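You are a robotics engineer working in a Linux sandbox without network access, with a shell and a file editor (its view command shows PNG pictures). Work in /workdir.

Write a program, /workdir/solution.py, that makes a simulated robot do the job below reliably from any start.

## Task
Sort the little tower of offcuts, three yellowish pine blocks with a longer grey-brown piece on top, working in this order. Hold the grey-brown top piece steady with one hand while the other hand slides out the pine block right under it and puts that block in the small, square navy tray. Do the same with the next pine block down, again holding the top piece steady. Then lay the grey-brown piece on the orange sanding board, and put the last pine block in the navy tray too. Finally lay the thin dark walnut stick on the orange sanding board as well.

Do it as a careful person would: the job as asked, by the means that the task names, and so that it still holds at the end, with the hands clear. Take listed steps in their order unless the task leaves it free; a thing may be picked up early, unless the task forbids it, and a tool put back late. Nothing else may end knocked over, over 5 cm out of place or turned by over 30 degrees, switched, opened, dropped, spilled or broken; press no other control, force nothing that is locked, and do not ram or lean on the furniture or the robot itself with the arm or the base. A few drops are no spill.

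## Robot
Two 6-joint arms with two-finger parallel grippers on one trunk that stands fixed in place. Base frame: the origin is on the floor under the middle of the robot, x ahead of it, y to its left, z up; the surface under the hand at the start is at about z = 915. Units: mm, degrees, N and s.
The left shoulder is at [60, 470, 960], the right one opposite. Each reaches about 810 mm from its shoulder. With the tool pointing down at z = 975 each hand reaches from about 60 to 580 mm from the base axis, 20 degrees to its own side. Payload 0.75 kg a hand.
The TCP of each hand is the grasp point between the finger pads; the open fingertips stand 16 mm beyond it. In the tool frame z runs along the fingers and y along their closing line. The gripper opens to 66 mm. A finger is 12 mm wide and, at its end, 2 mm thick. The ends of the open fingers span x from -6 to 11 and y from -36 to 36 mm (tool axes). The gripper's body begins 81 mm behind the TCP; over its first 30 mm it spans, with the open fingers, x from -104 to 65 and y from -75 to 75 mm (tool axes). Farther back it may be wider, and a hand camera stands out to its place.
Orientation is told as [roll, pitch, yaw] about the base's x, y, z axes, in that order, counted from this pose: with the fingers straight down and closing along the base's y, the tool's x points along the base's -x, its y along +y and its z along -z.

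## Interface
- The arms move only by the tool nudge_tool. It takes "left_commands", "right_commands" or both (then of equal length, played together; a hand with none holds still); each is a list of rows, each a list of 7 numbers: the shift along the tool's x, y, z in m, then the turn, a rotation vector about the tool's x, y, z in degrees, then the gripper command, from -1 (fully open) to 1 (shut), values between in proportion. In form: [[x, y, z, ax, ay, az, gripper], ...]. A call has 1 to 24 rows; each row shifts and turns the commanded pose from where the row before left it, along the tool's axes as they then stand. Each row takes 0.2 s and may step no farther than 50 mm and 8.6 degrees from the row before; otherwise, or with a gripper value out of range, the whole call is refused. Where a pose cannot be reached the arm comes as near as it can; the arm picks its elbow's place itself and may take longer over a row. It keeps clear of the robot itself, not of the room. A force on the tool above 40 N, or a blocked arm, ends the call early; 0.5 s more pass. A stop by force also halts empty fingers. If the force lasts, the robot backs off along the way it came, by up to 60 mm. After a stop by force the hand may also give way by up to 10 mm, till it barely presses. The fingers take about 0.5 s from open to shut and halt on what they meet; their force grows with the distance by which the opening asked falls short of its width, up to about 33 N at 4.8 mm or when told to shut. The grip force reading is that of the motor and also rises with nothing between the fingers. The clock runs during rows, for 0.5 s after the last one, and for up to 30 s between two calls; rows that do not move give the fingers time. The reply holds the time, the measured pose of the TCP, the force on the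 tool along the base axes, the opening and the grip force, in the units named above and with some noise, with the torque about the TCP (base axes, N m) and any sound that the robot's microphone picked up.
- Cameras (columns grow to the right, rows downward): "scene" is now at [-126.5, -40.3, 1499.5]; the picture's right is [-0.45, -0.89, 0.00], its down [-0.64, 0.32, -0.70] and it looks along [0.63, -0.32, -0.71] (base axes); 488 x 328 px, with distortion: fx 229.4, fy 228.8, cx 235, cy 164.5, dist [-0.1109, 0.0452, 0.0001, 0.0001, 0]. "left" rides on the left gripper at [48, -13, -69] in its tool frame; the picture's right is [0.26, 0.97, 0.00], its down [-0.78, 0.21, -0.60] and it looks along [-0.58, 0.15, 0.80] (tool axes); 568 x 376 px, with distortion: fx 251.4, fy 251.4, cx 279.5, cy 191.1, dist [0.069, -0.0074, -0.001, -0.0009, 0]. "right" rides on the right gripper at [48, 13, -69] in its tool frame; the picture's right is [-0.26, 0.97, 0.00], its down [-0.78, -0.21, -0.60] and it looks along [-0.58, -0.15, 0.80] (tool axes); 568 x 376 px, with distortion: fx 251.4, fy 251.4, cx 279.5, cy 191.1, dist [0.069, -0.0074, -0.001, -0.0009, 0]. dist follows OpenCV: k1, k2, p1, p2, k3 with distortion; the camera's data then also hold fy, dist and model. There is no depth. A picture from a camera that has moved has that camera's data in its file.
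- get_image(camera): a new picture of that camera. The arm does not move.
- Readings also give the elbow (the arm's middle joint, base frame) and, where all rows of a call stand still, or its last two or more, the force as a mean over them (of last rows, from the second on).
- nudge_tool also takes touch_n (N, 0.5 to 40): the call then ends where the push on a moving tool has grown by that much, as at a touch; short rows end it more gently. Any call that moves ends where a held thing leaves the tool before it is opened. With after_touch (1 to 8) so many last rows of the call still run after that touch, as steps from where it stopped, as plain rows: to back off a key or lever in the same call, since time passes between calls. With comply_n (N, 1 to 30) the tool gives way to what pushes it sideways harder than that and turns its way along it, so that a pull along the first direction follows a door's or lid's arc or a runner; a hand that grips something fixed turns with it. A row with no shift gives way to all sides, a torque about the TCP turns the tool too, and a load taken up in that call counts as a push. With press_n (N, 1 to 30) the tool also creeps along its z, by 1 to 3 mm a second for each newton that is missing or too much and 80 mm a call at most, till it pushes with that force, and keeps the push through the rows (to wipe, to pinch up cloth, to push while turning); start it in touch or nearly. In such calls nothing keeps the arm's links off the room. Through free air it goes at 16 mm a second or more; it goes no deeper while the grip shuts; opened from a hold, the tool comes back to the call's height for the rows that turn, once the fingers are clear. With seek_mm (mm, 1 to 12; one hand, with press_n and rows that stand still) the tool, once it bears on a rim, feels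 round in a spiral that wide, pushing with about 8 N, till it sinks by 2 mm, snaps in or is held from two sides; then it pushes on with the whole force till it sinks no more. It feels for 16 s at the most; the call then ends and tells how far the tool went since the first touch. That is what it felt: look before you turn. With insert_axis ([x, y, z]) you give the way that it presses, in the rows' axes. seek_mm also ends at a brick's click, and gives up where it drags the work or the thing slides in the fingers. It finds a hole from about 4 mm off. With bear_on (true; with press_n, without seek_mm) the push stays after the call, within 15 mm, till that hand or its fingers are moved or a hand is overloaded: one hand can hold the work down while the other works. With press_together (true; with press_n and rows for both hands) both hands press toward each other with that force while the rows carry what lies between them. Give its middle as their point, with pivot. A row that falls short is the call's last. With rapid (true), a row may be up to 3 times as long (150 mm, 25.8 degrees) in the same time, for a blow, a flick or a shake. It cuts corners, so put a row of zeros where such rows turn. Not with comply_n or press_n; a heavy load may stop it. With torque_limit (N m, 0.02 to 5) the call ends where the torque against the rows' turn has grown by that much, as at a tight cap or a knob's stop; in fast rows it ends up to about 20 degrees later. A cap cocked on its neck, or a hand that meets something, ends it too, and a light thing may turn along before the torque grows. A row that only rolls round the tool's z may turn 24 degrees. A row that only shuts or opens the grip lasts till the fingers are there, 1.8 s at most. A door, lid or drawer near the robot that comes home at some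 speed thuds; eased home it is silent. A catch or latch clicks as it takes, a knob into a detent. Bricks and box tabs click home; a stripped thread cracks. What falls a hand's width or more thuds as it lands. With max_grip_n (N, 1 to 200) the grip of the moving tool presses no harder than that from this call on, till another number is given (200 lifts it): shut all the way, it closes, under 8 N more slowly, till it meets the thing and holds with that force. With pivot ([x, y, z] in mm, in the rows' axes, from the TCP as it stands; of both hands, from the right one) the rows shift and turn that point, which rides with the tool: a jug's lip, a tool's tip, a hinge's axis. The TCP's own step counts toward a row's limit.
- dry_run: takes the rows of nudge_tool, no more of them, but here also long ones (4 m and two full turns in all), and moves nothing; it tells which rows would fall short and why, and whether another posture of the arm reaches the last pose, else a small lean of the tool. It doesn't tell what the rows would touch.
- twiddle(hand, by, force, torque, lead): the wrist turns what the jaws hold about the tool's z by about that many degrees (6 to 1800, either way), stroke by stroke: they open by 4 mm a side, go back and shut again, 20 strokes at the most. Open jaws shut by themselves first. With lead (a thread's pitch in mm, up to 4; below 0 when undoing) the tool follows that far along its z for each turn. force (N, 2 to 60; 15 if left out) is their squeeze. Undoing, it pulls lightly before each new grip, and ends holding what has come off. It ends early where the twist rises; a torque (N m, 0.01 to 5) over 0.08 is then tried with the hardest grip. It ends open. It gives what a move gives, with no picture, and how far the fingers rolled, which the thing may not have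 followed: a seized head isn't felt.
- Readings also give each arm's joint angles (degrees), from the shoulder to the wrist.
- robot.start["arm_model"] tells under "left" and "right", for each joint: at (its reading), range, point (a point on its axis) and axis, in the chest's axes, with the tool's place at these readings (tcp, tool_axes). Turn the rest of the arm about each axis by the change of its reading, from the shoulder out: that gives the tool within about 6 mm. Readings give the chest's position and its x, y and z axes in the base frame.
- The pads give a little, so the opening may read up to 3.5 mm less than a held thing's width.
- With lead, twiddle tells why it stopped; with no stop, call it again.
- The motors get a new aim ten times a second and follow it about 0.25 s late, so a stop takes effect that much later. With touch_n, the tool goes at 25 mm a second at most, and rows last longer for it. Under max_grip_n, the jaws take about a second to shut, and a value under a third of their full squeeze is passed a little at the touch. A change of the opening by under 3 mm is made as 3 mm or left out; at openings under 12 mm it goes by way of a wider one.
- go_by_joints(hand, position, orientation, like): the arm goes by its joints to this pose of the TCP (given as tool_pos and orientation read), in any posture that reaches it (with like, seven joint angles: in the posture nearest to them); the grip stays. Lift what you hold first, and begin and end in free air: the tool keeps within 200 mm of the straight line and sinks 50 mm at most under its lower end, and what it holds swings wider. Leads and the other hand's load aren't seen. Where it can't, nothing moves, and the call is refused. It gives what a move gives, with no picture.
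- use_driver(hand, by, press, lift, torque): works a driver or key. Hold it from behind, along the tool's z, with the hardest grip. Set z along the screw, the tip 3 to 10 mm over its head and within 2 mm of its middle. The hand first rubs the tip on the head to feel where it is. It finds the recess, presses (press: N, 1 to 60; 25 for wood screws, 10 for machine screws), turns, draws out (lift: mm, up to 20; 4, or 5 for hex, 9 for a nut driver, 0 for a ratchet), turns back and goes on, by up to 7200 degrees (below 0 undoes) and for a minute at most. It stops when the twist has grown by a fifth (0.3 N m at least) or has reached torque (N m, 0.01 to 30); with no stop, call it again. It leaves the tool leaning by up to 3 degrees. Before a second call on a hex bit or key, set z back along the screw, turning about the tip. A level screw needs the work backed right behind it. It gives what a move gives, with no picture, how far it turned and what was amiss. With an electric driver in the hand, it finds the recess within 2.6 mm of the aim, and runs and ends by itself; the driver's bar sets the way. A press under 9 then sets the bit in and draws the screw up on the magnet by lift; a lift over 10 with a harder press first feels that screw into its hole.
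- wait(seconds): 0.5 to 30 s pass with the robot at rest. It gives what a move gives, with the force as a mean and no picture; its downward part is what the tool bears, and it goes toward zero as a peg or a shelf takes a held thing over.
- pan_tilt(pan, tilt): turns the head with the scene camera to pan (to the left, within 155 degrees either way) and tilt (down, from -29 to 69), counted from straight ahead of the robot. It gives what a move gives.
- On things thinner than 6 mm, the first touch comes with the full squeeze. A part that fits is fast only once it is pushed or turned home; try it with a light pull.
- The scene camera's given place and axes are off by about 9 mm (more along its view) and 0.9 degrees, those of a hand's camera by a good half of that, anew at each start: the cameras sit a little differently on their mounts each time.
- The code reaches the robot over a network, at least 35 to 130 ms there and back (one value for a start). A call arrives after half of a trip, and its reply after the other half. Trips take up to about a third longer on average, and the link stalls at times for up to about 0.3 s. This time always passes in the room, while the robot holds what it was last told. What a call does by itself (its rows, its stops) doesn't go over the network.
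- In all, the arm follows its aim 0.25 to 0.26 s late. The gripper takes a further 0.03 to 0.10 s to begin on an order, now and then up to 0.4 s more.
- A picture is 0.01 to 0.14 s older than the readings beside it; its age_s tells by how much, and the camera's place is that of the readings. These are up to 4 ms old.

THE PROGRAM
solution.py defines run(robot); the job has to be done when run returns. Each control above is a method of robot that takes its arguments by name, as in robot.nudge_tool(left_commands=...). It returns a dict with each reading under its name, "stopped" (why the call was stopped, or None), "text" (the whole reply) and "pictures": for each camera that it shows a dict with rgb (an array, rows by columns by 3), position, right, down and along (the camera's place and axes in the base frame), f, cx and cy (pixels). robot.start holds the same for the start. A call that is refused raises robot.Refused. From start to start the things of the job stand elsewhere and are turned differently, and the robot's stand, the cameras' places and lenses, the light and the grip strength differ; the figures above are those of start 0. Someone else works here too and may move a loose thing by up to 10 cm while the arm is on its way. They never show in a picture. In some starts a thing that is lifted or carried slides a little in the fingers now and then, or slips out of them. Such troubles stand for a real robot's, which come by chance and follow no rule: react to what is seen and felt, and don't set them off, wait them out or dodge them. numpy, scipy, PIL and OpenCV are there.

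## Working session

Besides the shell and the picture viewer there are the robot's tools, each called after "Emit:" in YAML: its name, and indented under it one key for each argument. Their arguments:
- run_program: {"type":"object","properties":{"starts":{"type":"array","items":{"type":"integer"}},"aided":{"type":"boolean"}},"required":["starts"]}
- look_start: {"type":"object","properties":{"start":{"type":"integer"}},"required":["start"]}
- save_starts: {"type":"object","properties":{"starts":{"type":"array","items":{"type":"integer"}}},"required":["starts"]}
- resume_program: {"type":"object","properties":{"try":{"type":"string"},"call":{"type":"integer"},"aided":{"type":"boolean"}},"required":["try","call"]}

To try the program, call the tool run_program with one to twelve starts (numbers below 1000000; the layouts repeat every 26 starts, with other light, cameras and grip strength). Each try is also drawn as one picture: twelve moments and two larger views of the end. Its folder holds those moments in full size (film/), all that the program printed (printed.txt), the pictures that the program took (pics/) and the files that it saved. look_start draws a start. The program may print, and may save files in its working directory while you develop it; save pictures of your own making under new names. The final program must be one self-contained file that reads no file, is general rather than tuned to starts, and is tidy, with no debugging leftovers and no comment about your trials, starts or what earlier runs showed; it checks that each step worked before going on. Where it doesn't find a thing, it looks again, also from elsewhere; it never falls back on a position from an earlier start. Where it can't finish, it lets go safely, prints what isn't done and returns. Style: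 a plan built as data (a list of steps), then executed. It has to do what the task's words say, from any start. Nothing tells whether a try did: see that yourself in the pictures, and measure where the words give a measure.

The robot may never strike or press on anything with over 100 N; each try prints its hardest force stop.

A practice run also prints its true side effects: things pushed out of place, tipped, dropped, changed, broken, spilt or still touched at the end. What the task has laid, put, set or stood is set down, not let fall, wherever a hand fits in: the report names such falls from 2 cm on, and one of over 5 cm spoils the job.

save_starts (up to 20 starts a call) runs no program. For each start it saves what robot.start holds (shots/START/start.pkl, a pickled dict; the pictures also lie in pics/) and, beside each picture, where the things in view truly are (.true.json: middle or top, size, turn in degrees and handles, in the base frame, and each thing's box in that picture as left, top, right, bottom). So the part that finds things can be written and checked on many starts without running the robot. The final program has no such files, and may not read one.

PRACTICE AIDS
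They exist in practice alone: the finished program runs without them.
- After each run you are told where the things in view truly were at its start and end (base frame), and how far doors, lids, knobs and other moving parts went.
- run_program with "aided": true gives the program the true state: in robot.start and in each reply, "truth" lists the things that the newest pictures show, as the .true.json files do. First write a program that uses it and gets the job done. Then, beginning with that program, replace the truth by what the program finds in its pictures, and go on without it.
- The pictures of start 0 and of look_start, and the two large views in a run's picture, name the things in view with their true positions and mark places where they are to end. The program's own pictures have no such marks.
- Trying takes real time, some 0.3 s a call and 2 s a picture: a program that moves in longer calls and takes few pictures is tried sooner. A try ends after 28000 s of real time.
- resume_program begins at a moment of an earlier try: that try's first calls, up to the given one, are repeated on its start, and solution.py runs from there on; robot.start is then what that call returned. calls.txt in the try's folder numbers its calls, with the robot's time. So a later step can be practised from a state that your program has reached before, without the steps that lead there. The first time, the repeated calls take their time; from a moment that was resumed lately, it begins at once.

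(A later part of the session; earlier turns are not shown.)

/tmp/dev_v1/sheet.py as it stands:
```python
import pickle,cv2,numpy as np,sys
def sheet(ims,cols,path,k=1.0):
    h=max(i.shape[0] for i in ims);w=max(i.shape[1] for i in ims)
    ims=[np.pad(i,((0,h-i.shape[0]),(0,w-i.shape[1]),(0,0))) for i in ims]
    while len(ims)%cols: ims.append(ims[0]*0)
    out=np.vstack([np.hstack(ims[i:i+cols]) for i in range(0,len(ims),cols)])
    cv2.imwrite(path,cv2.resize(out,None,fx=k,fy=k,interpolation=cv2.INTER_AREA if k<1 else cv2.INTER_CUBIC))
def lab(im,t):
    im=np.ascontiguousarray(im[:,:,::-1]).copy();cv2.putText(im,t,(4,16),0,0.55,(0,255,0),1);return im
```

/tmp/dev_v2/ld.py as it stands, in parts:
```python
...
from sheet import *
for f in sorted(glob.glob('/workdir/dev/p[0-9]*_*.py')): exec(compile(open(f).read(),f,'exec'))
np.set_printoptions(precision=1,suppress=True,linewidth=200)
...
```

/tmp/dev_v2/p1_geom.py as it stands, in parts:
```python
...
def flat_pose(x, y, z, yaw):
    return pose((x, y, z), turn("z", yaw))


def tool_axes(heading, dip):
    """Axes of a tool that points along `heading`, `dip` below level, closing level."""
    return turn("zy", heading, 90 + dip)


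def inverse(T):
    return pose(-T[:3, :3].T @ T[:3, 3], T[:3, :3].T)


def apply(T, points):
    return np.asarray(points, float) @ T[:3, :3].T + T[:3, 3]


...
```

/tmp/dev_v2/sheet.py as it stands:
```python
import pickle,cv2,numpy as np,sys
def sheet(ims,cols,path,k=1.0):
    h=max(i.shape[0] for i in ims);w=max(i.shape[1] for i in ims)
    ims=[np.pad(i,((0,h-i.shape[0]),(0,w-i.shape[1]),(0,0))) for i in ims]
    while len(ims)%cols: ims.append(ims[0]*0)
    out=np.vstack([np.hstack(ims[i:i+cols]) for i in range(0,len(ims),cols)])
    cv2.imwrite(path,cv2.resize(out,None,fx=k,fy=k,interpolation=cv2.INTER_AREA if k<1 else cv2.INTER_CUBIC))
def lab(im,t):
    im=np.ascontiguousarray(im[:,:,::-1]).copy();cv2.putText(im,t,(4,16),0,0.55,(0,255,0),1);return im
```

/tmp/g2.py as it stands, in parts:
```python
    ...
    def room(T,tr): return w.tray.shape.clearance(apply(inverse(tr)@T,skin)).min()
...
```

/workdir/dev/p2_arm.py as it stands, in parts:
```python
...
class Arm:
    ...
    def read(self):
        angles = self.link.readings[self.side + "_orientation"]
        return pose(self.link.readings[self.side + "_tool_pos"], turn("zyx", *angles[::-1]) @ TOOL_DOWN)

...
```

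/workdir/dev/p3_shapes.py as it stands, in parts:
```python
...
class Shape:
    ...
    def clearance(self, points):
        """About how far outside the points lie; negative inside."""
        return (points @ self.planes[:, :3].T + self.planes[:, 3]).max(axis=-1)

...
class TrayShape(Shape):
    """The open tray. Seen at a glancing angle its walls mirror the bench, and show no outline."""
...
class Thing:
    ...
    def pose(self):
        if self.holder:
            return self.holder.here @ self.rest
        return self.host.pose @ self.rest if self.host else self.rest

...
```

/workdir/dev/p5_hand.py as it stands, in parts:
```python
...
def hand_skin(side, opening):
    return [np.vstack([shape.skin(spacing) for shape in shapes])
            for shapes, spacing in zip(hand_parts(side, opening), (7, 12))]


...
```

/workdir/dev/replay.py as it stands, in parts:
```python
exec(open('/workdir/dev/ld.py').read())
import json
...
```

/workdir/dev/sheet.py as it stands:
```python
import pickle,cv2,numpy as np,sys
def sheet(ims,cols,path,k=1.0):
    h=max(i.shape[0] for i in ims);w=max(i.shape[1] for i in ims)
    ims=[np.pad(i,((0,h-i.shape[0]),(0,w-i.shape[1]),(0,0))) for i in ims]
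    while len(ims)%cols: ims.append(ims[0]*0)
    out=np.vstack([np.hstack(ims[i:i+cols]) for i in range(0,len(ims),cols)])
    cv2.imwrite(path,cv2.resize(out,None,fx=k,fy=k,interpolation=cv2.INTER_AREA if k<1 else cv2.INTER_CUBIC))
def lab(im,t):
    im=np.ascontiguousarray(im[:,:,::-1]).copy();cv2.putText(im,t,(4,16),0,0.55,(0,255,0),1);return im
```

View /workdir/start0/pics/000_scene.png

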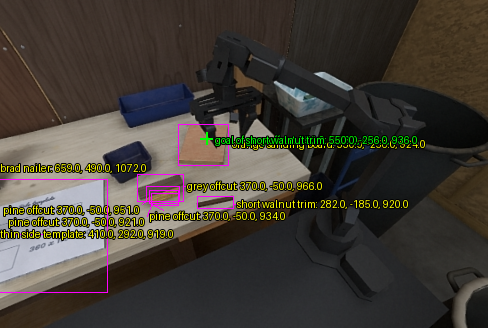

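```bash
cd /workdir; cat > /tmp/lay.py <<'E'
import pickle,numpy as np
np.set_printoptions(precision=0,suppress=True)
L=pickle.load(open('dev/layouts.pkl','rb'))
for k,l in L.items():
    y=lambda T: np.degrees(np.arctan2(T[1,0],T[0,0]))
    t=l['tower'][:2,3]
    print(k,'tower',t,round(y(l['tower'])),'tray',l['tray'][:2,3]-t,round(y(l['tray'])),'board',l['board'][:2,3]-t,round(y(l['board'])),'stick',l['stick'][:2,3]-t,round(y(l['stick'])))
E
python /tmp/lay.py; grep -v end_grip runs/014_start3/log.txt | head -60 | cut -c1-170
```

```text
0 tower [370. -50.] -90 tray [181.  74.] 100 board [ 180. -206.] -29 stick [ -88. -135.] 79
1 tower [370.  50.] -90 tray [148.  79.] -167 board [ 187. -206.] 76 stick [  24. -325.] 43
2 tower [420.   0.] -90 tray [159.  60.] 1 board [ 250. -190.] 70 stick [  33. -205.] -78
3 tower [420.   0.] -90 tray [263.  91.] 2 board [ 231. -159.] 128 stick [  39. -321.] -44
4 tower [370. -50.] -90 tray [124.  83.] 89 board [ 168. -140.] 63 stick [ -32. -239.] -140
5 tower [420.   0.] -90 tray [244.  67.] -153 board [ 162. -161.] 105 stick [   5. -346.] 166
6 tower [370. -50.] -90 tray [99. 82.] -180 board [ 147. -161.] -107 stick [ -22. -268.] 104
7 tower [420. 100.] -90 tray [173.  74.] -165 board [ 203. -155.] 180 stick [ -63. -280.] 130
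8 tower [420.   0.] -90 tray [162.  37.] -1 board [ 274. -203.] 171 stick [ -87. -225.] -81
9 tower [370. -50.] -90 tray [179.   7.] 175 board [ 233. -206.] -124 stick [  22. -227.] -103
10 tower [370. -50.] -90 tray [149.  75.] 102 board [ 139. -189.] -37 stick [ -77. -323.] 152
11 tower [370. -50.] -90 tray [162.  70.] -102 board [ 231. -152.] 18 stick [  4. -98.] -173
12 tower [370.   0.] -90 tray [166. -12.] 74 board [ 216. -224.] 82 stick [  29. -329.] -168
13 tower [370.   0.] -90 tray [172.  53.] 167 board [ 247. -154.] -164 stick [ -17. -126.] 82
14 tower [370. -50.] -90 tray [181.  71.] 98 board [ 144. -138.] 95 stick [ -53. -259.] -165
15 tower [370. -50.] -90 tray [168.  78.] 90 board [ 183. -232.] 129 stick [  15. -291.] 106
16 tower [420.   0.] -90 tray [113.  55.] 173 board [ 262. -188.] -108 stick [  79. -241.] 172
17 tower [420. 100.] -90 tray [179.  70.] 90 board [ 235. -200.] 164 stick [   6. -115.] 20
18 tower [420. 100.] -90 tray [194.  43.] 71 board [ 167. -223.] -80 stick [ -44. -257.] 131
19 tower [370.  50.] -90 tray [175.  70.] 2 board [ 261. -140.] -149 stick [ -95. -237.] -71
20 tower [370.  50.] -90 tray [249.  34.] -101 board [ 165. -205.] -129 stick [ -83. -250.] 90
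21 tower [370. -50.] -90 tray [230.  77.] 74 board [ 206. -156.] -80 stick [ -36. -334.] -168
22 tower [420.   0.] -90 tray [105.  83.] -82 board [ 188. -211.] 177 stick [ -51. -151.] 153
23 tower [370. -50.] -90 tray [236.  72.] -5 board [ 259. -138.] -16 stick [ -71. -144.] 144
24 tower [370. -50.] -90 tray [225.  81.] -165 board [ 210. -167.] 155 stick [  -9. -193.] -55
25 tower [370.   0.] -90 tray [245.  10.] 84 board [ 208. -229.] -50 stick [ -49. -240.] 165
[0 0s] == get_ready
[1 0s]   calibrate  ('left', array([ 0.5, -2.3, -6. ]))
[5 4s]   calibrate  ('right', array([-0.4, -1.8, -6.5]))
[10 11s]   survey  bot[3.4 7.8 0. ] y0.6 mid[3.4 7.8 0.5] y0.6 top[3.4 7.8 0. ] y0.6 gre[3.4 7.8 0. ] y0.6 san[6.8 9.7 0. ] y-89.6 wal[7.7 5.9 0. ] y0.5
[10 11s] == make_room
[13 24s]  look l bottom pine block  n1 q0.91 s3 bot0.99/34 mid0.99/4 top0.95/5 gre0.88/119 corr 4.6 4.7 | err bot[ 3.8 -2.8  0. ] y0.4
[16 29s]  look l navy tray  n7 q0.83 s2 nav0.83/157 corr 4.8 0.4 | err nav[ 0.5 -3.4  0.5] y0.7
[19 39s] == steady grey-brown piece
[19 39s] == pick right grey-brown piece sanding board
[20 40s]   choose_grip right grey-brown piece sanding board    open 66 [421.9 -40.5 978.2] h90.2 d45.0 r0.0
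[30 53s]  look r grey-brown piece  n1 q0.83 s1 bot0.00/0 mid0.00/0 top0.96/1 gre0.83/108 corr 7.3 0.9 | err bot[ 2.6 -2.3  0. ] y0.1
[30 53s]   choose_grip right grey-brown piece sanding board    open 66 [422.6 -37.7 978.2] h90.1 d45.0 r0.0
[43 66s]  look r grey-brown piece  n1 q0.84 s1 bot0.92/4 mid0.95/3 top0.84/3 gre0.84/154 corr 1.0 0.2 | err bot[ 2.9 -1.7  0. ] y0.1
[53 76s]  look r grey-brown piece  n1 q0.81 s1 bot0.86/20 mid0.98/5 top0.93/8 gre0.79/177 corr 0.6 0.1 | err bot[ 3.1 -1.2  0. ] y0.1
[53 76s]   close_in right grey-brown piece    off [ 0.1  0.3 -0.1] [ 0.3  0.5 -0.1]
[54 78s]   clasp right grey-brown piece w 39.0 hand [423.3 -36.3 978.3] h90.0 d44.6 r0.4
[66 89s]    held grey-brown piece ['0.72'] moved [-0.1  0.1  0.3] [-0.   0.2  0.2] w 39.0
[66 89s]  look r bottom pine block  n2 q0.88 s0 bot0.83/18 mid0.99/6 top0.94/5 corr 0.2 0.1 | err bot[ 3.1 -1.2  0. ] y0.1 gre[ 2.9 -1.8  0.4] y-0.1
[66 89s] == slide_out top pine block
[71 98s]  look l top pine block  n1 q0.90 s1 bot0.00/0 mid0.87/3 top0.87/28 gre0.91/58 corr 2.0 0.3 | err bot[ 3.  -1.3  0. ] y0.1 gre[ 2.6 -1.1 -0.9] y-0.2
[75 104s]  look l top pine block  n1 q0.83 s1 bot0.94/34 mid0.84/11 top0.83/40 gre0.78/71 corr 0.2 0.3 | err bot[ 2.8 -0.6  0. ] y0.3 gre[ 2.4 -1.3 -0.2] y-0.0
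[80 110s]  look l top pine block  n1 q0.86 s0 bot0.93/37 mid0.91/14 top0.93/47 gre0.76/73 corr 0.3 0.1 | err bot[ 2.6 -0.7  0. ] y0.3 gre[ 2.3 -1.3  0.4] y-0.0
[80 110s]   close_in left top pine block     off [-0.3 -0.  -0.1] [0.1 0.1 0.2]
[81 112s]   clasp left top pine block w 28.9 hand [422.5  59.1 953.7] h-89.5 d25.0 r-0.0
[88 122s]  look l top pine block  n1 q0.92 s1 bot0.87/24 mid0.68/4 gre0.92/45 top0.96/41 corr 0.5 0.2 | err bot[ 2.6 -0.7  0. ] y0.3 gre[ 2.2 -1.2  0.4] y-0.0 top[ 2.2 -0
[92 127s]  look l top pine block  n1 q0.88 s1 bot0.00/0 mid0.00/0 gre0.91/63 top0.85/54 corr 1.3 0.2 | err bot[ 2.5 -0.6  0. ] y0.3 gre[ 2.1 -1.5 -0.1] y-0.0 top[ 2.3 -0.
[98 134s]  look l top pine block  n1 q0.83 s0 bot0.99/17 mid0.00/0 gre0.76/73 top0.87/69 corr 0.3 0.1 | err bot[ 2.6 -0.8  0. ] y0.2 gre[ 2.  -0.7  0.7] y-0.0 top[ 2.4 -1
[98 134s]   close_in left top pine block     off [-0.   1.2  0.8] [ 0.8 -0.2  0.3]
[99 136s]   clasp left top pine block w 28.9 hand [422.9  67.7 961.5] h-89.2 d50.7 r0.3
[102 141s]    held top pine block ['0.89'] moved [-0.3 -0.2  0.6] [-0.1  0.2 -0.5] w 28.9
[102 141s]  look l bottom pine block  n2 q0.91 s0 bot0.00/0 mid0.00/0 gre0.91/35 corr 0.5 0.0 | err bot[ 2.6 -1.   0. ] y0.2 gre[2.  0.3 0.8] y-0.0 top[ 1.7 -1.3  0.6] y0
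[104 146s]   touch_down   above goal [ 1.5 -2.7  1.1] beyond 5.0
[107 151s] == put left top pine block navy tray
[107 151s] == pick left top pine block navy tray
[108 152s]   choose_grip left top pine block navy tray    open 66 [423.9 107.8 935.2] h-89.2 d45.0 r0.0
[113 161s]  look l top pine block  n1 q0.98 s0 top0.98/84 corr 0.5 0.1 | err top[ 1.8 -0.3  0. ] y-0.1
[113 161s]   choose_grip left top pine block navy tray    open 66 [423.7 108.2 935.2] h-89.1 d45.0 r0.0
[117 169s]  look l top pine block  n1 q0.84 s0 top0.84/129 corr 0.8 0.1 | err top[ 1.9 -0.1  0. ] y-0.0
[120 172s]  look l top pine block  n1 q0.86 s1 top0.86/179 corr 0.5 0.3 | err top[ 2.  -0.3  0. ] y-0.1
[120 172s]   close_in left top pine block    off [-0.4  0.4 -1. ] [-0.2 -0.1  0.3]
[121 174s]   clasp left top pine block w 28.9 hand [423.6 108.6 934.5] h-88.7 d44.8 r0.2
[123 178s] == lay left navy tray
[123 178s]   spot worth -1.1 [673.   86.6 937.5] h-25.6 d44.8 r0.0 drop 0
[127 185s]    held top pine block ['0.88'] moved [-0.4 -0.1  0.5] [-0.4  0.1 -0.3] w 28.9
[127 185s]  look l navy tray  n2 q0.86 s1 nav0.86/118 corr 0.9 0.3 | err nav[1.5 1.2 0.5] y0.7 top[1.1 0.6 0.2] y0.2
[127 185s]   spot worth -0.9 [673.4  86.2 937. ] h-25.3 d44.7 r0.4 drop 0
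[133 194s]    held top pine block ['0.87'] moved [-0.3 -0.   0.1] [-0.3  0.  -0. ] w 28.9
[133 194s]  look l navy tray  n2 q0.99 s2 nav0.99/113 corr 1.8 0.4 | err nav[1.2 1.6 0.5] y0.6 top[ 2.2  0.  -0.5] y0.4
[144 210s]   touch_down   above goal [ 2.6 -0.6 21.9] beyond 5.0
[152 222s]  look l navy tray  n1 q0.95 s3 nav0.94/95 top0.99/28 corr 1.3 0.4 | err nav[-1.2  2.   0.5] y0.7 top[ 1.   1.  -1.1] y0.9
[152 222s] == steady grey-brown piece
[162 231s]    held grey-brown piece ['0.71'] moved [ 0.8  0.1 -0.5] [-0.1 -0.2  0.1] w 39.0
[162 231s]  look r bottom pine block  n2 q0.83 s0 bot0.93/25 mid0.71/36 corr 0.5 0.1 | err bot[ 2.6 -1.   0. ] y0.2 gre[ 2.9 -1.2  0.5] y-0.1
[162 231s] == slide_out middle pine block
[168 242s]  look l middle pine block  n1 q0.87 s0 bot0.96/14 mid0.76/45 gre0.91/56 corr 1.5 0.2 | err bot[ 2.6 -0.9  0. ] y0.2 gre[ 2.8 -1.3  0.6] y-0.3
[172 247s]  look l middle pine block  n1 q0.87 s0 bot0.97/34 mid0.97/32 gre0.78/72 corr 0.2 0.1 | err bot[ 2.6 -0.9  0. ] y0.2 gre[ 2.9 -1.5  0.9] y-0.3
[176 252s]  look l middle pine block  n1 q0.82 s0 bot0.97/38 mid0.89/39 gre0.73/98 corr 0.4 0.0 | err bot[ 2.5 -1.   0. ] y0.2 gre[ 2.8 -0.9  1. ] y-0.3
[176 252s]   close_in left middle pine block     off [ 0.8  0.4 -0.3] [-0.5  0.4 -0.4]
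[177 253s]   clasp left middle pine block w 28.9 hand [423.   52.7 945.5] h-90.2 d27.5 r-0.4
[184 263s]  look l middle pine block  n1 q0.78 s1 bot0.78/18 gre0.67/56 mid0.95/36 corr 0.3 0.1 | err bot[ 2.6 -1.   0. ] y0.1 gre[2.8 0.2 0.2] y-0.3 mid[ 2.5 -1.5  0.5] 
```

```bash
cd /workdir; grep -h "touch_down\|spot worth" runs/014_*/log.txt | awk '/spot worth/{s=$0} /touch_down/{print s " || " $0; s=""}' | grep spot | cut -c1-170 | sed 's/  */ /g' | awk '{print}' | head -50; sed -n '/^133 /,/^146 /p' runs/014_start3/moves.txt | cut -c1-190
```

```text
[123 169s] spot worth 1.6 [524.2 23.1 938.2] h-79.6 d60.1 r0.2 drop 0 || [132 183s] touch_down above goal [ 0.6 -1.3 -0. ] beyond 5.0
[214 298s] spot worth 5.9 [525.5 19.7 956.4] h-62.0 d59.1 r-0.0 drop 0 || [222 312s] touch_down above goal [ 2.1 -2.1 -1.3] beyond 5.0
[244 348s] spot worth 7.1 [ 502. -201.4 953.3] h-33.2 d49.2 r-0.2 drop 0 || [259 366s] touch_down above goal [-0.1 0.3 -0.1] beyond 5.0
[293 414s] spot worth 7.4 [525.3 19.4 971.6] h-44.3 d50.0 r-0.2 drop 0 || [302 428s] touch_down above goal [ 0.5 -0.6 -1. ] beyond 5.0
[356 492s] spot worth 6.8 [ 491. -278.9 952.6] h-33.1 d59.8 r0.1 drop 0 || [371 510s] touch_down above goal [ 1.9 1.1 -1. ] beyond 5.0
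[120 175s] spot worth -0.6 [535.6 20.5 937.9] h-13.6 d59.8 r-0.1 drop 0 || [130 191s] touch_down above goal [ 0.9 -1.9 -0.1] beyond 5.0
[207 304s] spot worth 4.6 [533.3 22.2 959. ] h-43.4 d61.7 r0.0 drop 0 || [216 318s] touch_down above goal [ 1. -1.5 -0.2] beyond 5.0
[230 345s] spot worth 8.0 [ 559.3 -194. 951.4] h26.0 d49.5 r-0.4 drop 0 || [244 362s] touch_down above goal [0.2 0.3 0.6] beyond 5.0
[273 407s] spot worth 7.7 [531.9 23.2 975.3] h-43.3 d45.0 r0.4 drop 0 || [282 422s] touch_down above goal [ 1.1 -0.6 -0.1] beyond 5.0
[314 473s] spot worth 7.7 [ 619.4 -242.3 952.5] h26.3 d59.4 r0.0 drop 0 || [326 489s] touch_down above goal [ 0.6 1.3 -0. ] beyond 5.0
[123 180s] spot worth -3.9 [532.5 -3.6 937.7] h-63.5 d59.9 r0.0 drop 5 || [135 199s] touch_down above goal [ 0.6 -0.8 10.2] beyond -1.0
[220 318s] spot worth 4.4 [531.7 -10.2 957.6] h-33.6 d54.9 r0.0 drop 0 || [229 334s] touch_down above goal [ 0.3 0.1 -0.4] beyond 5.0
[249 365s] spot worth 7.3 [ 548.5 -237.6 951.3] h71.1 d49.0 r0.1 drop 0 || [264 385s] touch_down above goal [ 0.2 0.1 -1. ] beyond 5.0
[302 442s] spot worth 7.2 [529.5 -7.3 971.4] h-45.3 d44.6 r0.1 drop 0 || [312 459s] touch_down above goal [ 1.9 -0.7 -0.3] beyond 5.0
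[360 521s] spot worth 6.8 [ 611.4 -250.9 952.6] h56.2 d59.2 r0.0 drop 0 || [376 541s] touch_down above goal [1.4 0.8 2.8] beyond 5.0
[142 190s] spot worth 2.3 [541.3 54.7 939. ] h-11.0 d59.8 r0.1 drop 0 || [152 206s] touch_down above goal [-0.2 -0.4 -0.3] beyond 5.0
[276 356s] spot worth 6.5 [541. 53.6 956.3] h-29.0 d59.7 r-0.1 drop 0 || [286 372s] touch_down above goal [ 0.3 -0.7 -1. ] beyond 5.0
[307 403s] spot worth 8.0 [ 578.1 -150.8 951.2] h29.2 d49.1 r0.3 drop 0 || [322 422s] touch_down above goal [ 1.7 0.8 -0.8] beyond 5.0
[360 476s] spot worth 7.8 [540.1 53.4 972. ] h-40.7 d49.1 r0.1 drop 0 || [370 492s] touch_down above goal [ 0.6 -0.7 -0.6] beyond 5.0
[425 561s] spot worth 7.7 [ 638.2 -195.5 953. ] h29.6 d50.2 r-0.1 drop 0 || [442 582s] touch_down above goal [1.2 1.2 0.1] beyond 5.0
[151 199s] spot worth -0.3 [549.3 26. 937.9] h-78.1 d54.7 r-0.0 drop 0 || [160 214s] touch_down above goal [ 0.3 -1.1 -0.4] beyond 5.0
[245 334s] spot worth 4.0 [550.1 29.5 955.5] h-48.1 d59.9 r0.0 drop 0 || [254 349s] touch_down above goal [ 0.1 -0.7 0.5] beyond 5.0
[275 380s] spot worth 7.1 [ 489.2 -222.5 950.6] h91.9 d48.8 r0.0 drop 0 || [290 398s] touch_down above goal [1. 0.8 0.5] beyond 5.0
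[327 451s] spot worth 7.1 [547. 29.6 970.2] h-24.3 d44.8 r-0.2 drop 0 || [336 465s] touch_down above goal [ 0.8 -1.2 0.3] beyond 5.0
[394 536s] spot worth 6.7 [ 554.3 -210.6 952.8] h77.0 d59.6 r0.1 drop 0 || [409 554s] touch_down above goal [ 2. 0.6 -0.2] beyond 5.0
[139 197s] spot worth -0.4 [557.2 15.4 939.1] h-1.1 d45.2 r-0.1 drop 0 || [117 152s] touch_down above goal [ 2.1 -0.5 1.2] beyond 5.0
[143 191s] spot worth 1.6 [600.2 173.9 938.5] h-88.4 d59.6 r-0.4 drop 0 || [154 206s] touch_down above goal [-0.2 -0.7 -0.5] beyond 5.0
[239 314s] spot worth 7.1 [600.6 170.7 958.8] h-28.9 d61.3 r0.1 drop 0 || [247 327s] touch_down above goal [ 1.2 -1.3 -0.6] beyond 5.0
[261 352s] spot worth 6.9 [ 605.9 -101.5 952.7] h16.4 d44.1 r-0.3 drop 0 || [269 364s] touch_down above goal [ 1.6 -0. -0. ] beyond 5.0
[298 408s] spot worth 7.9 [598.2 171.2 973.7] h-29.0 d52.7 r0.1 drop 0 || [308 424s] touch_down above goal [ 0.7 -0.6 -0.4] beyond 5.0
[344 482s] spot worth 5.7 [ 681.1 -138. 954.1] h16.7 d45.0 r0.0 drop 0 || [353 496s] touch_down above goal [2. 1.2 2. ] beyond 5.0
[127 185s] spot worth -0.9 [673.4 86.2 937. ] h-25.3 d44.7 r0.4 drop 0 || [144 210s] touch_down above goal [ 2.6 -0.6 21.9] beyond 5.0
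[223 327s] spot worth -10.1 [668.6 86.2 956. ] h-37.2 d45.3 r0.8 drop 0 || [235 346s] touch_down above goal [ 0.1 -0.4 5.1] beyond 5.0
[251 375s] spot worth 6.4 [ 619.5 -158.3 950.9] h-2.6 d43.9 r-0.0 drop 0 || [260 389s] touch_down above goal [2.3 0.7 0.1] beyond 5.0
[290 445s] spot worth -0.8 [663.5 86. 971. ] h-25.3 d44.5 r-0.1 drop 0 || [299 460s] touch_down above goal [ 0.8 -1.4 0.3] beyond 5.0
[145 194s] spot worth -1.1 [663.1 74.4 938.2] h-21.4 d44.7 r0.1 drop 0 || [158 214s] touch_down above goal [ 1.2 -0.9 22.1] beyond 5.0
[270 354s] spot worth -1.4 [658.5 71.2 956. ] h-27.3 d45.2 r-0.3 drop 0 || [281 371s] touch_down above goal [ 1.1 -1. 9.1] beyond 5.0
[303 403s] spot worth 6.8 [ 564.9 -187.9 952.4] h75.5 d49.4 r-0.3 drop 0 || [318 421s] touch_down above goal [ 1.2 1.2 -0. ] beyond 5.0
[356 481s] spot worth -1.2 [653.9 73.8 972.3] h-33.1 d45.0 r-0.2 drop 0 || [365 496s] touch_down above goal [-0.1 0.9 -0.4] beyond 5.0
```

```bash
cd /workdir; awk '$1>=131 && $1<=147' runs/014_start3/moves.txt | cut -c1-190; ls runs/014_start3 runs/014_start3/film | head -30; awk '$1>=150 && $1<=160' runs/014_start5/moves.txt | cut -c1-190
```

```text
131 193.0 left nudge_tool 3 [ 661.3   93.8 1002.9] h-25.2 d44.7 r0.8 aim-read [-2.5 -0.7 27.6] w 28.9 F [-14.1, 11.4, -6.4]
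132 194.1 left nudge_tool 2 [661.6  93.1 996.1] h-25.3 d45.1 r1.1 aim-read [-2.4 -0.4 33.1] w 28.9 F [24.7, -17.3, 5.0]
134 195.7 left nudge_tool 3 [ 661.9   94.1 1000.7] h-25.0 d44.8 r1.3 aim-read [-1.9 -0.6 29.7] w 28.9 F [-12.4, 9.1, -7.6]
135 196.7 left nudge_tool 2 [662.1  93.5 992.7] h-25.0 d45.3 r1.2 aim-read [-2.2 -0.7 34.3] w 28.9 F [26.5, -18.3, 5.6]
136 198.9 left nudge_tool 8 [673.6  82.9 957.5] h-25.4 d43.4 r-0.3 aim-read [0.7 0.4 2.6] w 28.9 F [-5.9, 3.0, 6.6]
137 200.2 left nudge_tool 3 [672.8  83.1 957.3] h-25.0 d43.2 r-0.4 aim-read [ 0.   2.1 12.2] w 28.9 F [24.8, -18.4, 10.2]
138 201.4 left nudge_tool 3 [672.6  83.7 957.8] h-24.8 d43.1 r0.6 aim-read [ 0.5  2.9 -1.9] w 28.9 F [-11.6, 9.0, 3.6]
139 202.6 left nudge_tool 3 [672.4  83.7 957.5] h-24.8 d43.4 r0.4 aim-read [  0.2   3.4 -10.9] w 28.9 F [-17.5, 11.1, 5.3]
140 203.8 left nudge_tool 3 [673.7  83.7 957.9] h-24.8 d43.3 r0.6 aim-read [  0.1   5.4 -15.4] w 28.9 F [-21.5, 14.5, 7.8]
141 205.1 left nudge_tool 3 [674.3  84.2 958.7] h-24.9 d43.3 r0.9 aim-read [-0.8  3.6  4.7] w 28.9 F [-23.4, 16.1, -1.2]
142 206.1 left nudge_tool 2 [674.3  84.  958.8] h-25.2 d43.3 r1.1 aim-read [ 0.7  1.4 17.4] w 28.9 F [-16.4, 10.3, -1.3]
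143 209.3 left nudge_tool 13 [675.8  86.2 958.3] h-25.0 d41.7 r-0.3 aim-read [ -1.2   4.  -34.6] w 28.9 F [-2.7, 2.1, 18.5]
144 210.5 left nudge_tool 3 [676.   85.8 958.8] h-25.2 d41.5 r-0.3 aim-read [ 0.4  1.6 16.9] w 28.9 F [24.6, -18.8, 7.8]
145 211.9 left nudge_tool 3 [676.1  86.3 959.3] h-25.2 d41.1 r-0.1 aim-read [ 0.3  1.2 16.4] w 37.0 F [23.0, -18.4, 8.0]
146 214.7 left nudge_tool 11 [ 665.9   93.5 1028.4] h-25.9 d41.0 r0.6 aim-read [-2.5  2.1 33.6] w 39.0 F [-8.7, 5.9, -8.1]
147 216.1 left nudge_tool 3 [ 665.6   93.8 1032. ] h-25.8 d40.8 r0.4 aim-read [-2.6  2.  29.8] w 66.0 F [5.5, -4.3, -0.2]
runs/014_start3:
calls.txt
film
film.png
fit_013_001.jpg
fit_016_002.jpg
fit_030_003.jpg
fit_043_004.jpg
fit_053_005.jpg
fit_066_006.jpg
fit_071_007.jpg
fit_075_008.jpg
fit_080_009.jpg
fit_088_010.jpg
fit_092_011.jpg
fit_098_012.jpg
fit_102_013.jpg
fit_113_014.jpg
fit_117_015.jpg
fit_120_016.jpg
fit_127_017.jpg
fit_133_018.jpg
fit_152_019.jpg
fit_162_020.jpg
fit_168_021.jpg
fit_172_022.jpg
fit_176_023.jpg
fit_184_024.jpg
fit_188_025.jpg
fit_192_026.jpg
150 203.1 left nudge_tool 10 [663.2  72.  958.3] h-21.8 d43.5 r0.2 aim-read [ 1.  -1.1  3.3] w 28.8 F [-7.8, 5.5, 5.7]
151 204.3 left nudge_tool 3 [663.3  72.5 958.6] h-21.6 d42.9 r0.2 aim-read [0.3 2.2 9.8] w 28.8 F [23.6, -18.2, 9.8]
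152 205.5 left nudge_tool 3 [663.3  73.2 958.2] h-21.2 d43.5 r0.3 aim-read [0.8 1.4 1. ] w 28.8 F [-5.9, 3.4, 6.3]
153 206.7 left nudge_tool 3 [663.3  73.6 958.1] h-21.0 d43.6 r0.2 aim-read [-0.4  1.6 -8.9] w 28.8 F [-7.8, 6.7, 7.6]
154 207.9 left nudge_tool 3 [663.3  73.6 958. ] h-20.9 d43.5 r0.3 aim-read [ -0.4   2.1 -12.8] w 28.8 F [6.1, -4.2, 14.6]
155 209.1 left nudge_tool 3 [663.3  73.7 957.8] h-20.9 d43.8 r0.3 aim-read [ -0.9   2.5 -14.3] w 28.8 F [-16.9, 12.3, 8.8]
156 210.1 left nudge_tool 2 [663.1  73.9 957.9] h-20.8 d43.9 r0.3 aim-read [ 0.7  0.9 17.5] w 28.8 F [-6.5, 4.7, -1.9]
157 213.1 left nudge_tool 12 [665.1  72.8 958.9] h-21.4 d42.2 r0.1 aim-read [ -1.1   4.2 -31.6] w 28.8 F [-21.8, 14.2, 14.5]
158 214.3 left nudge_tool 3 [664.1  73.4 960.1] h-21.4 d42.7 r0.1 aim-read [ 1.5  0.5 16.5] w 28.8 F [-22.7, 16.5, -5.6]
159 215.7 left nudge_tool 3 [664.3  73.4 961.4] h-21.4 d42.6 r0.1 aim-read [ 1.3  0.6 15.2] w 38.9 F [-16.2, 11.5, -1.8]
160 218.5 left nudge_tool 11 [ 652.    83.5 1024.5] h-21.4 d42.8 r0.3 aim-read [-3.5  2.7 40.4] w 38.9 F [17.4, -13.2, -0.5]
```

```bash
cd /workdir; diff /tmp/dev_v2/p3_shapes.py dev/p3_shapes.py | head -40; grep -n "def clearance" -A22 /tmp/dev_v2/p6_world.py | head -40; grep -n "def worth" -A10 /tmp/dev_v2/p7_plan.py; grep "look l navy" runs/014_start3/log.txt | cut -c1-150; python - <<'E'
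import json,glob
for s in (3,5):
    tr=json.load(open(glob.glob(f'/workdir/shots/{s}/**/*scene.true.json',recursive=True)[0]))
    for t in (tr if isinstance(tr,list) else tr['things']):
        if 'navy' in t['name']: print(t)
E
```

```text
101,104c101,113
<     def __init__(self, name, colour, size, shape=None):
<         self.name, self.colour, self.size = name, colour, np.array(size, float)
<         self.shape = shape or block(size)
<         self.rest, self.host, self.holder = None, None, None
---
>     def __init__(self, name, colour, size, shape=None, end_colour=None):
>         self.name, self.colour, self.end_colour = name, colour, end_colour or colour
>         self.size, self.shape = np.array(size, float), shape or block(size)
>         self.rest, self.host, self.holder, self.fallen = None, None, None, False
> 
>     def roll_over(self):
>         """From now on it is taken to lie on its other long face."""
>         self.size = self.size[[0, 2, 1]]
>         self.shape = block(self.size)
> 
>     def spread(self, shift, yaw):
>         """The spread of its pose. Only what has fallen can be tilted or at an unknown height."""
>         return np.array([shift, shift, 7 * self.fallen, 7 * self.fallen, 8 * self.fallen, yaw])
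120,121c129,133
<     def corners(self):
<         return apply(self.pose, self.shape.points)
---
>     def top(self):
>         return apply(self.pose, self.shape.points)[:, 2].max()
> 
>     def covers(self, point):
>         return np.all(np.abs(apply(inverse(self.pose), point)[:2]) < self.size[:2] / 2)
188:    def clearance(self, hand, T, opening, skip=()):
189-        """How near the hand at T would come to anything; the fingertips may go down to the bench."""
190-        fingers, body = (apply(T, points) for points in hand_skin(hand.side, round(opening)))
191-        least = body[:, 2].min() - BENCH
192-        for thing in self.things:
193-            if thing not in skip and np.linalg.norm(thing.place - T[:3, 3]) < 300:
194-                back = inverse(thing.pose)
195-                reaching_in = thing is self.tray and thing.shape.within(apply(back, T[:3, 3])) > 0
196-                room = thing.shape.room if reaching_in else thing.shape.clearance
197-                least = min(least, room(apply(back, fingers)).min(), thing.shape.clearance(apply(back, body)).min())
198-        other = self.other(hand)
199-        if np.linalg.norm(other.here[:3, 3] - T[:3, 3]) < 350:
200-            both = apply(inverse(other.here), np.vstack([fingers[::3], body]))
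201-            least = min(least, min(shape.clearance(both).min() for shape, _ in other.solids()) - 10)
202-        return least
27:    def worth(self, hand, T, opening, skip, rise):
28-        """The worth of a hand's pose that is reached from `rise` above it; a stretched arm is less steady."""
29-        ease = 0.8 * hand.spare(hand.reading(T)) - 3
30-        if ease < 0:
31-            return 10 * ease
32-        strain = 0.06 * max(0, STRETCHED - hand.joints(hand.reading(backed(T, 0, rise)))[2])
33-        return min(AMPLE, ease, self.clearance(hand, T, opening, skip)) - strain
34-
35-    def spots(self, hand, thing, host):
36-        """Where a thing could rest on a host, as (cost, (pose with x along the hand's heading, drop))."""
37-        on_it = [t for t in self.pile(host)[1:] if t is not thing]
--
67:        def worth(option):
68-            cost, at, drop = option
69-            at = shifted(at @ facing, (0, 0, drop))
70-            figure = self.margin(thing, at, host)
71-            if figure - cost > known[0]:
72-                figure = min(figure, self.worth(hand, at @ grip, thing.size[1] + RELEASE_GAP, skip, host.size[2]))
73-                known[0] = max(known[0], min(figure, AMPLE) - cost)
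74-            return figure
75-
76-        options = [(cost, (cost, *spot)) for cost, spot in self.spots(hand, thing, host) if AMPLE - cost > good_enough]
77-        figure, option = best_of(options, worth)
[16 29s]  look l navy tray  n7 q0.83 s2 nav0.83/157 corr 4.8 0.4 | err nav[ 0.5 -3.4  0.5] y0.7
[127 185s]  look l navy tray  n2 q0.86 s1 nav0.86/118 corr 0.9 0.3 | err nav[1.5 1.2 0.5] y0.7 top[1.1 0.6 0.2] y0.2
[133 194s]  look l navy tray  n2 q0.99 s2 nav0.99/113 corr 1.8 0.4 | err nav[1.2 1.6 0.5] y0.6 top[ 2.2  0.  -0.5] y0.4
[152 222s]  look l navy tray  n1 q0.95 s3 nav0.94/95 top0.99/28 corr 1.3 0.4 | err nav[-1.2  2.   0.5] y0.7 top[ 1.   1.  -1.1] y0.9
[223 327s]  look l navy tray  n2 q0.87 s2 nav0.87/98 corr 0.8 0.4 | err nav[-0.4  1.8  0.5] y0.7 mid[-0.2  0.9 -0.4] y0.2
[228 336s]  look l navy tray  n2 q0.92 s3 nav0.92/132 corr 1.2 0.7 | err nav[0.5 2.1 0.5] y0.5 mid[ 0.3  0.9 -0.8] y0.3
[241 355s]  look l navy tray  n1 q0.92 s3 nav0.92/106 mid0.94/47 corr 1.2 0.3 | err nav[2.9 3.2 0.5] y-0.1 mid[ 3.   1.4 -0.5] y0.5
[290 445s]  look l navy tray  n2 q0.94 s1 nav0.94/85 corr 1.5 0.2 | err nav[2.6 2.1 0.5] y-0.1 bot[1.7 1.6 0.3] y0.2
[293 450s]  look l navy tray  n2 q0.95 s1 nav0.95/73 corr 1.6 0.2 | err nav[2.2 2.4 0.5] y-0.2 bot[ 1.2  0.9 -1.2] y0.6
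[305 469s]  look l navy tray  n1 q0.95 s1 nav0.93/92 bot0.99/29 corr 1.0 0.2 | err nav[0.9 2.6 0.5] y-0.2 bot[ 1.2  1.5 -0.8] y0.2
{'name': 'small navy tray', 'top': [664.0, 67.0, 918.0], 'size': [106.0, 96.0], 'yaw': -153.0}
```

```bash
cd /workdir; cat > /tmp/t1.py <<'E'
exec(open('/workdir/dev/ld.py').read().replace("sorted(glob.glob('/workdir/dev/p[0-9]*_*.py'))","sorted(glob.glob('/workdir/dev/p[1-7]_*.py'))"))
tray=TrayShape(); Tt=flat_pose(684.5,92.2,942.5,2.7)
for z in (937,950,958,965):
    T=pose((673.4,86.2,z),tool_axes(-25.3,44.7))
    f,b=(apply(inverse(Tt)@T,p) for p in hand_skin('left',39))
    r=tray.room(f); i=r.argmin()
    print(z,r.min(),hand_skin('left',39)[0][i],f[i], tray.clearance(b).min(), hand_skin('left',39)[1][tray.clearance(b).argmin()])
E
python /tmp/t1.py; python - <<'E'
import json,glob
for f in glob.glob('/workdir/shots/3/**/*.true.json',recursive=True):
    tr=json.load(open(f))
    for t in (tr if isinstance(tr,list) else tr['things']):
        if 'navy' in t['name']: print(f,t)
E
grep -i navy runs/014_start3/*.txt | grep -v log.txt | head -5
```

```text
937 -19.132034762477122 [ 27.  -50.5 -47. ] [-81.3 -25.5   8.4] 6.915783554698983 [ 24.   17.3 -81. ]
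950 -6.491871507238521 [ 18.6 -50.5 -38. ] [-70.5 -31.2  21. ] 18.091948925007145 [ 43.1  -2.3 -74.6]
958 0.598782526320015 [ 16.7 -42.9 -30.4] [-61.  -27.7  25. ] 19.08418892500714 [ 43.1  -2.3 -74.6]
965 4.455983793850496 [ 16.8 -42.5 -30.4] [-60.8 -27.3  32. ] 19.952398925007145 [ 43.1  -2.3 -74.6]
```

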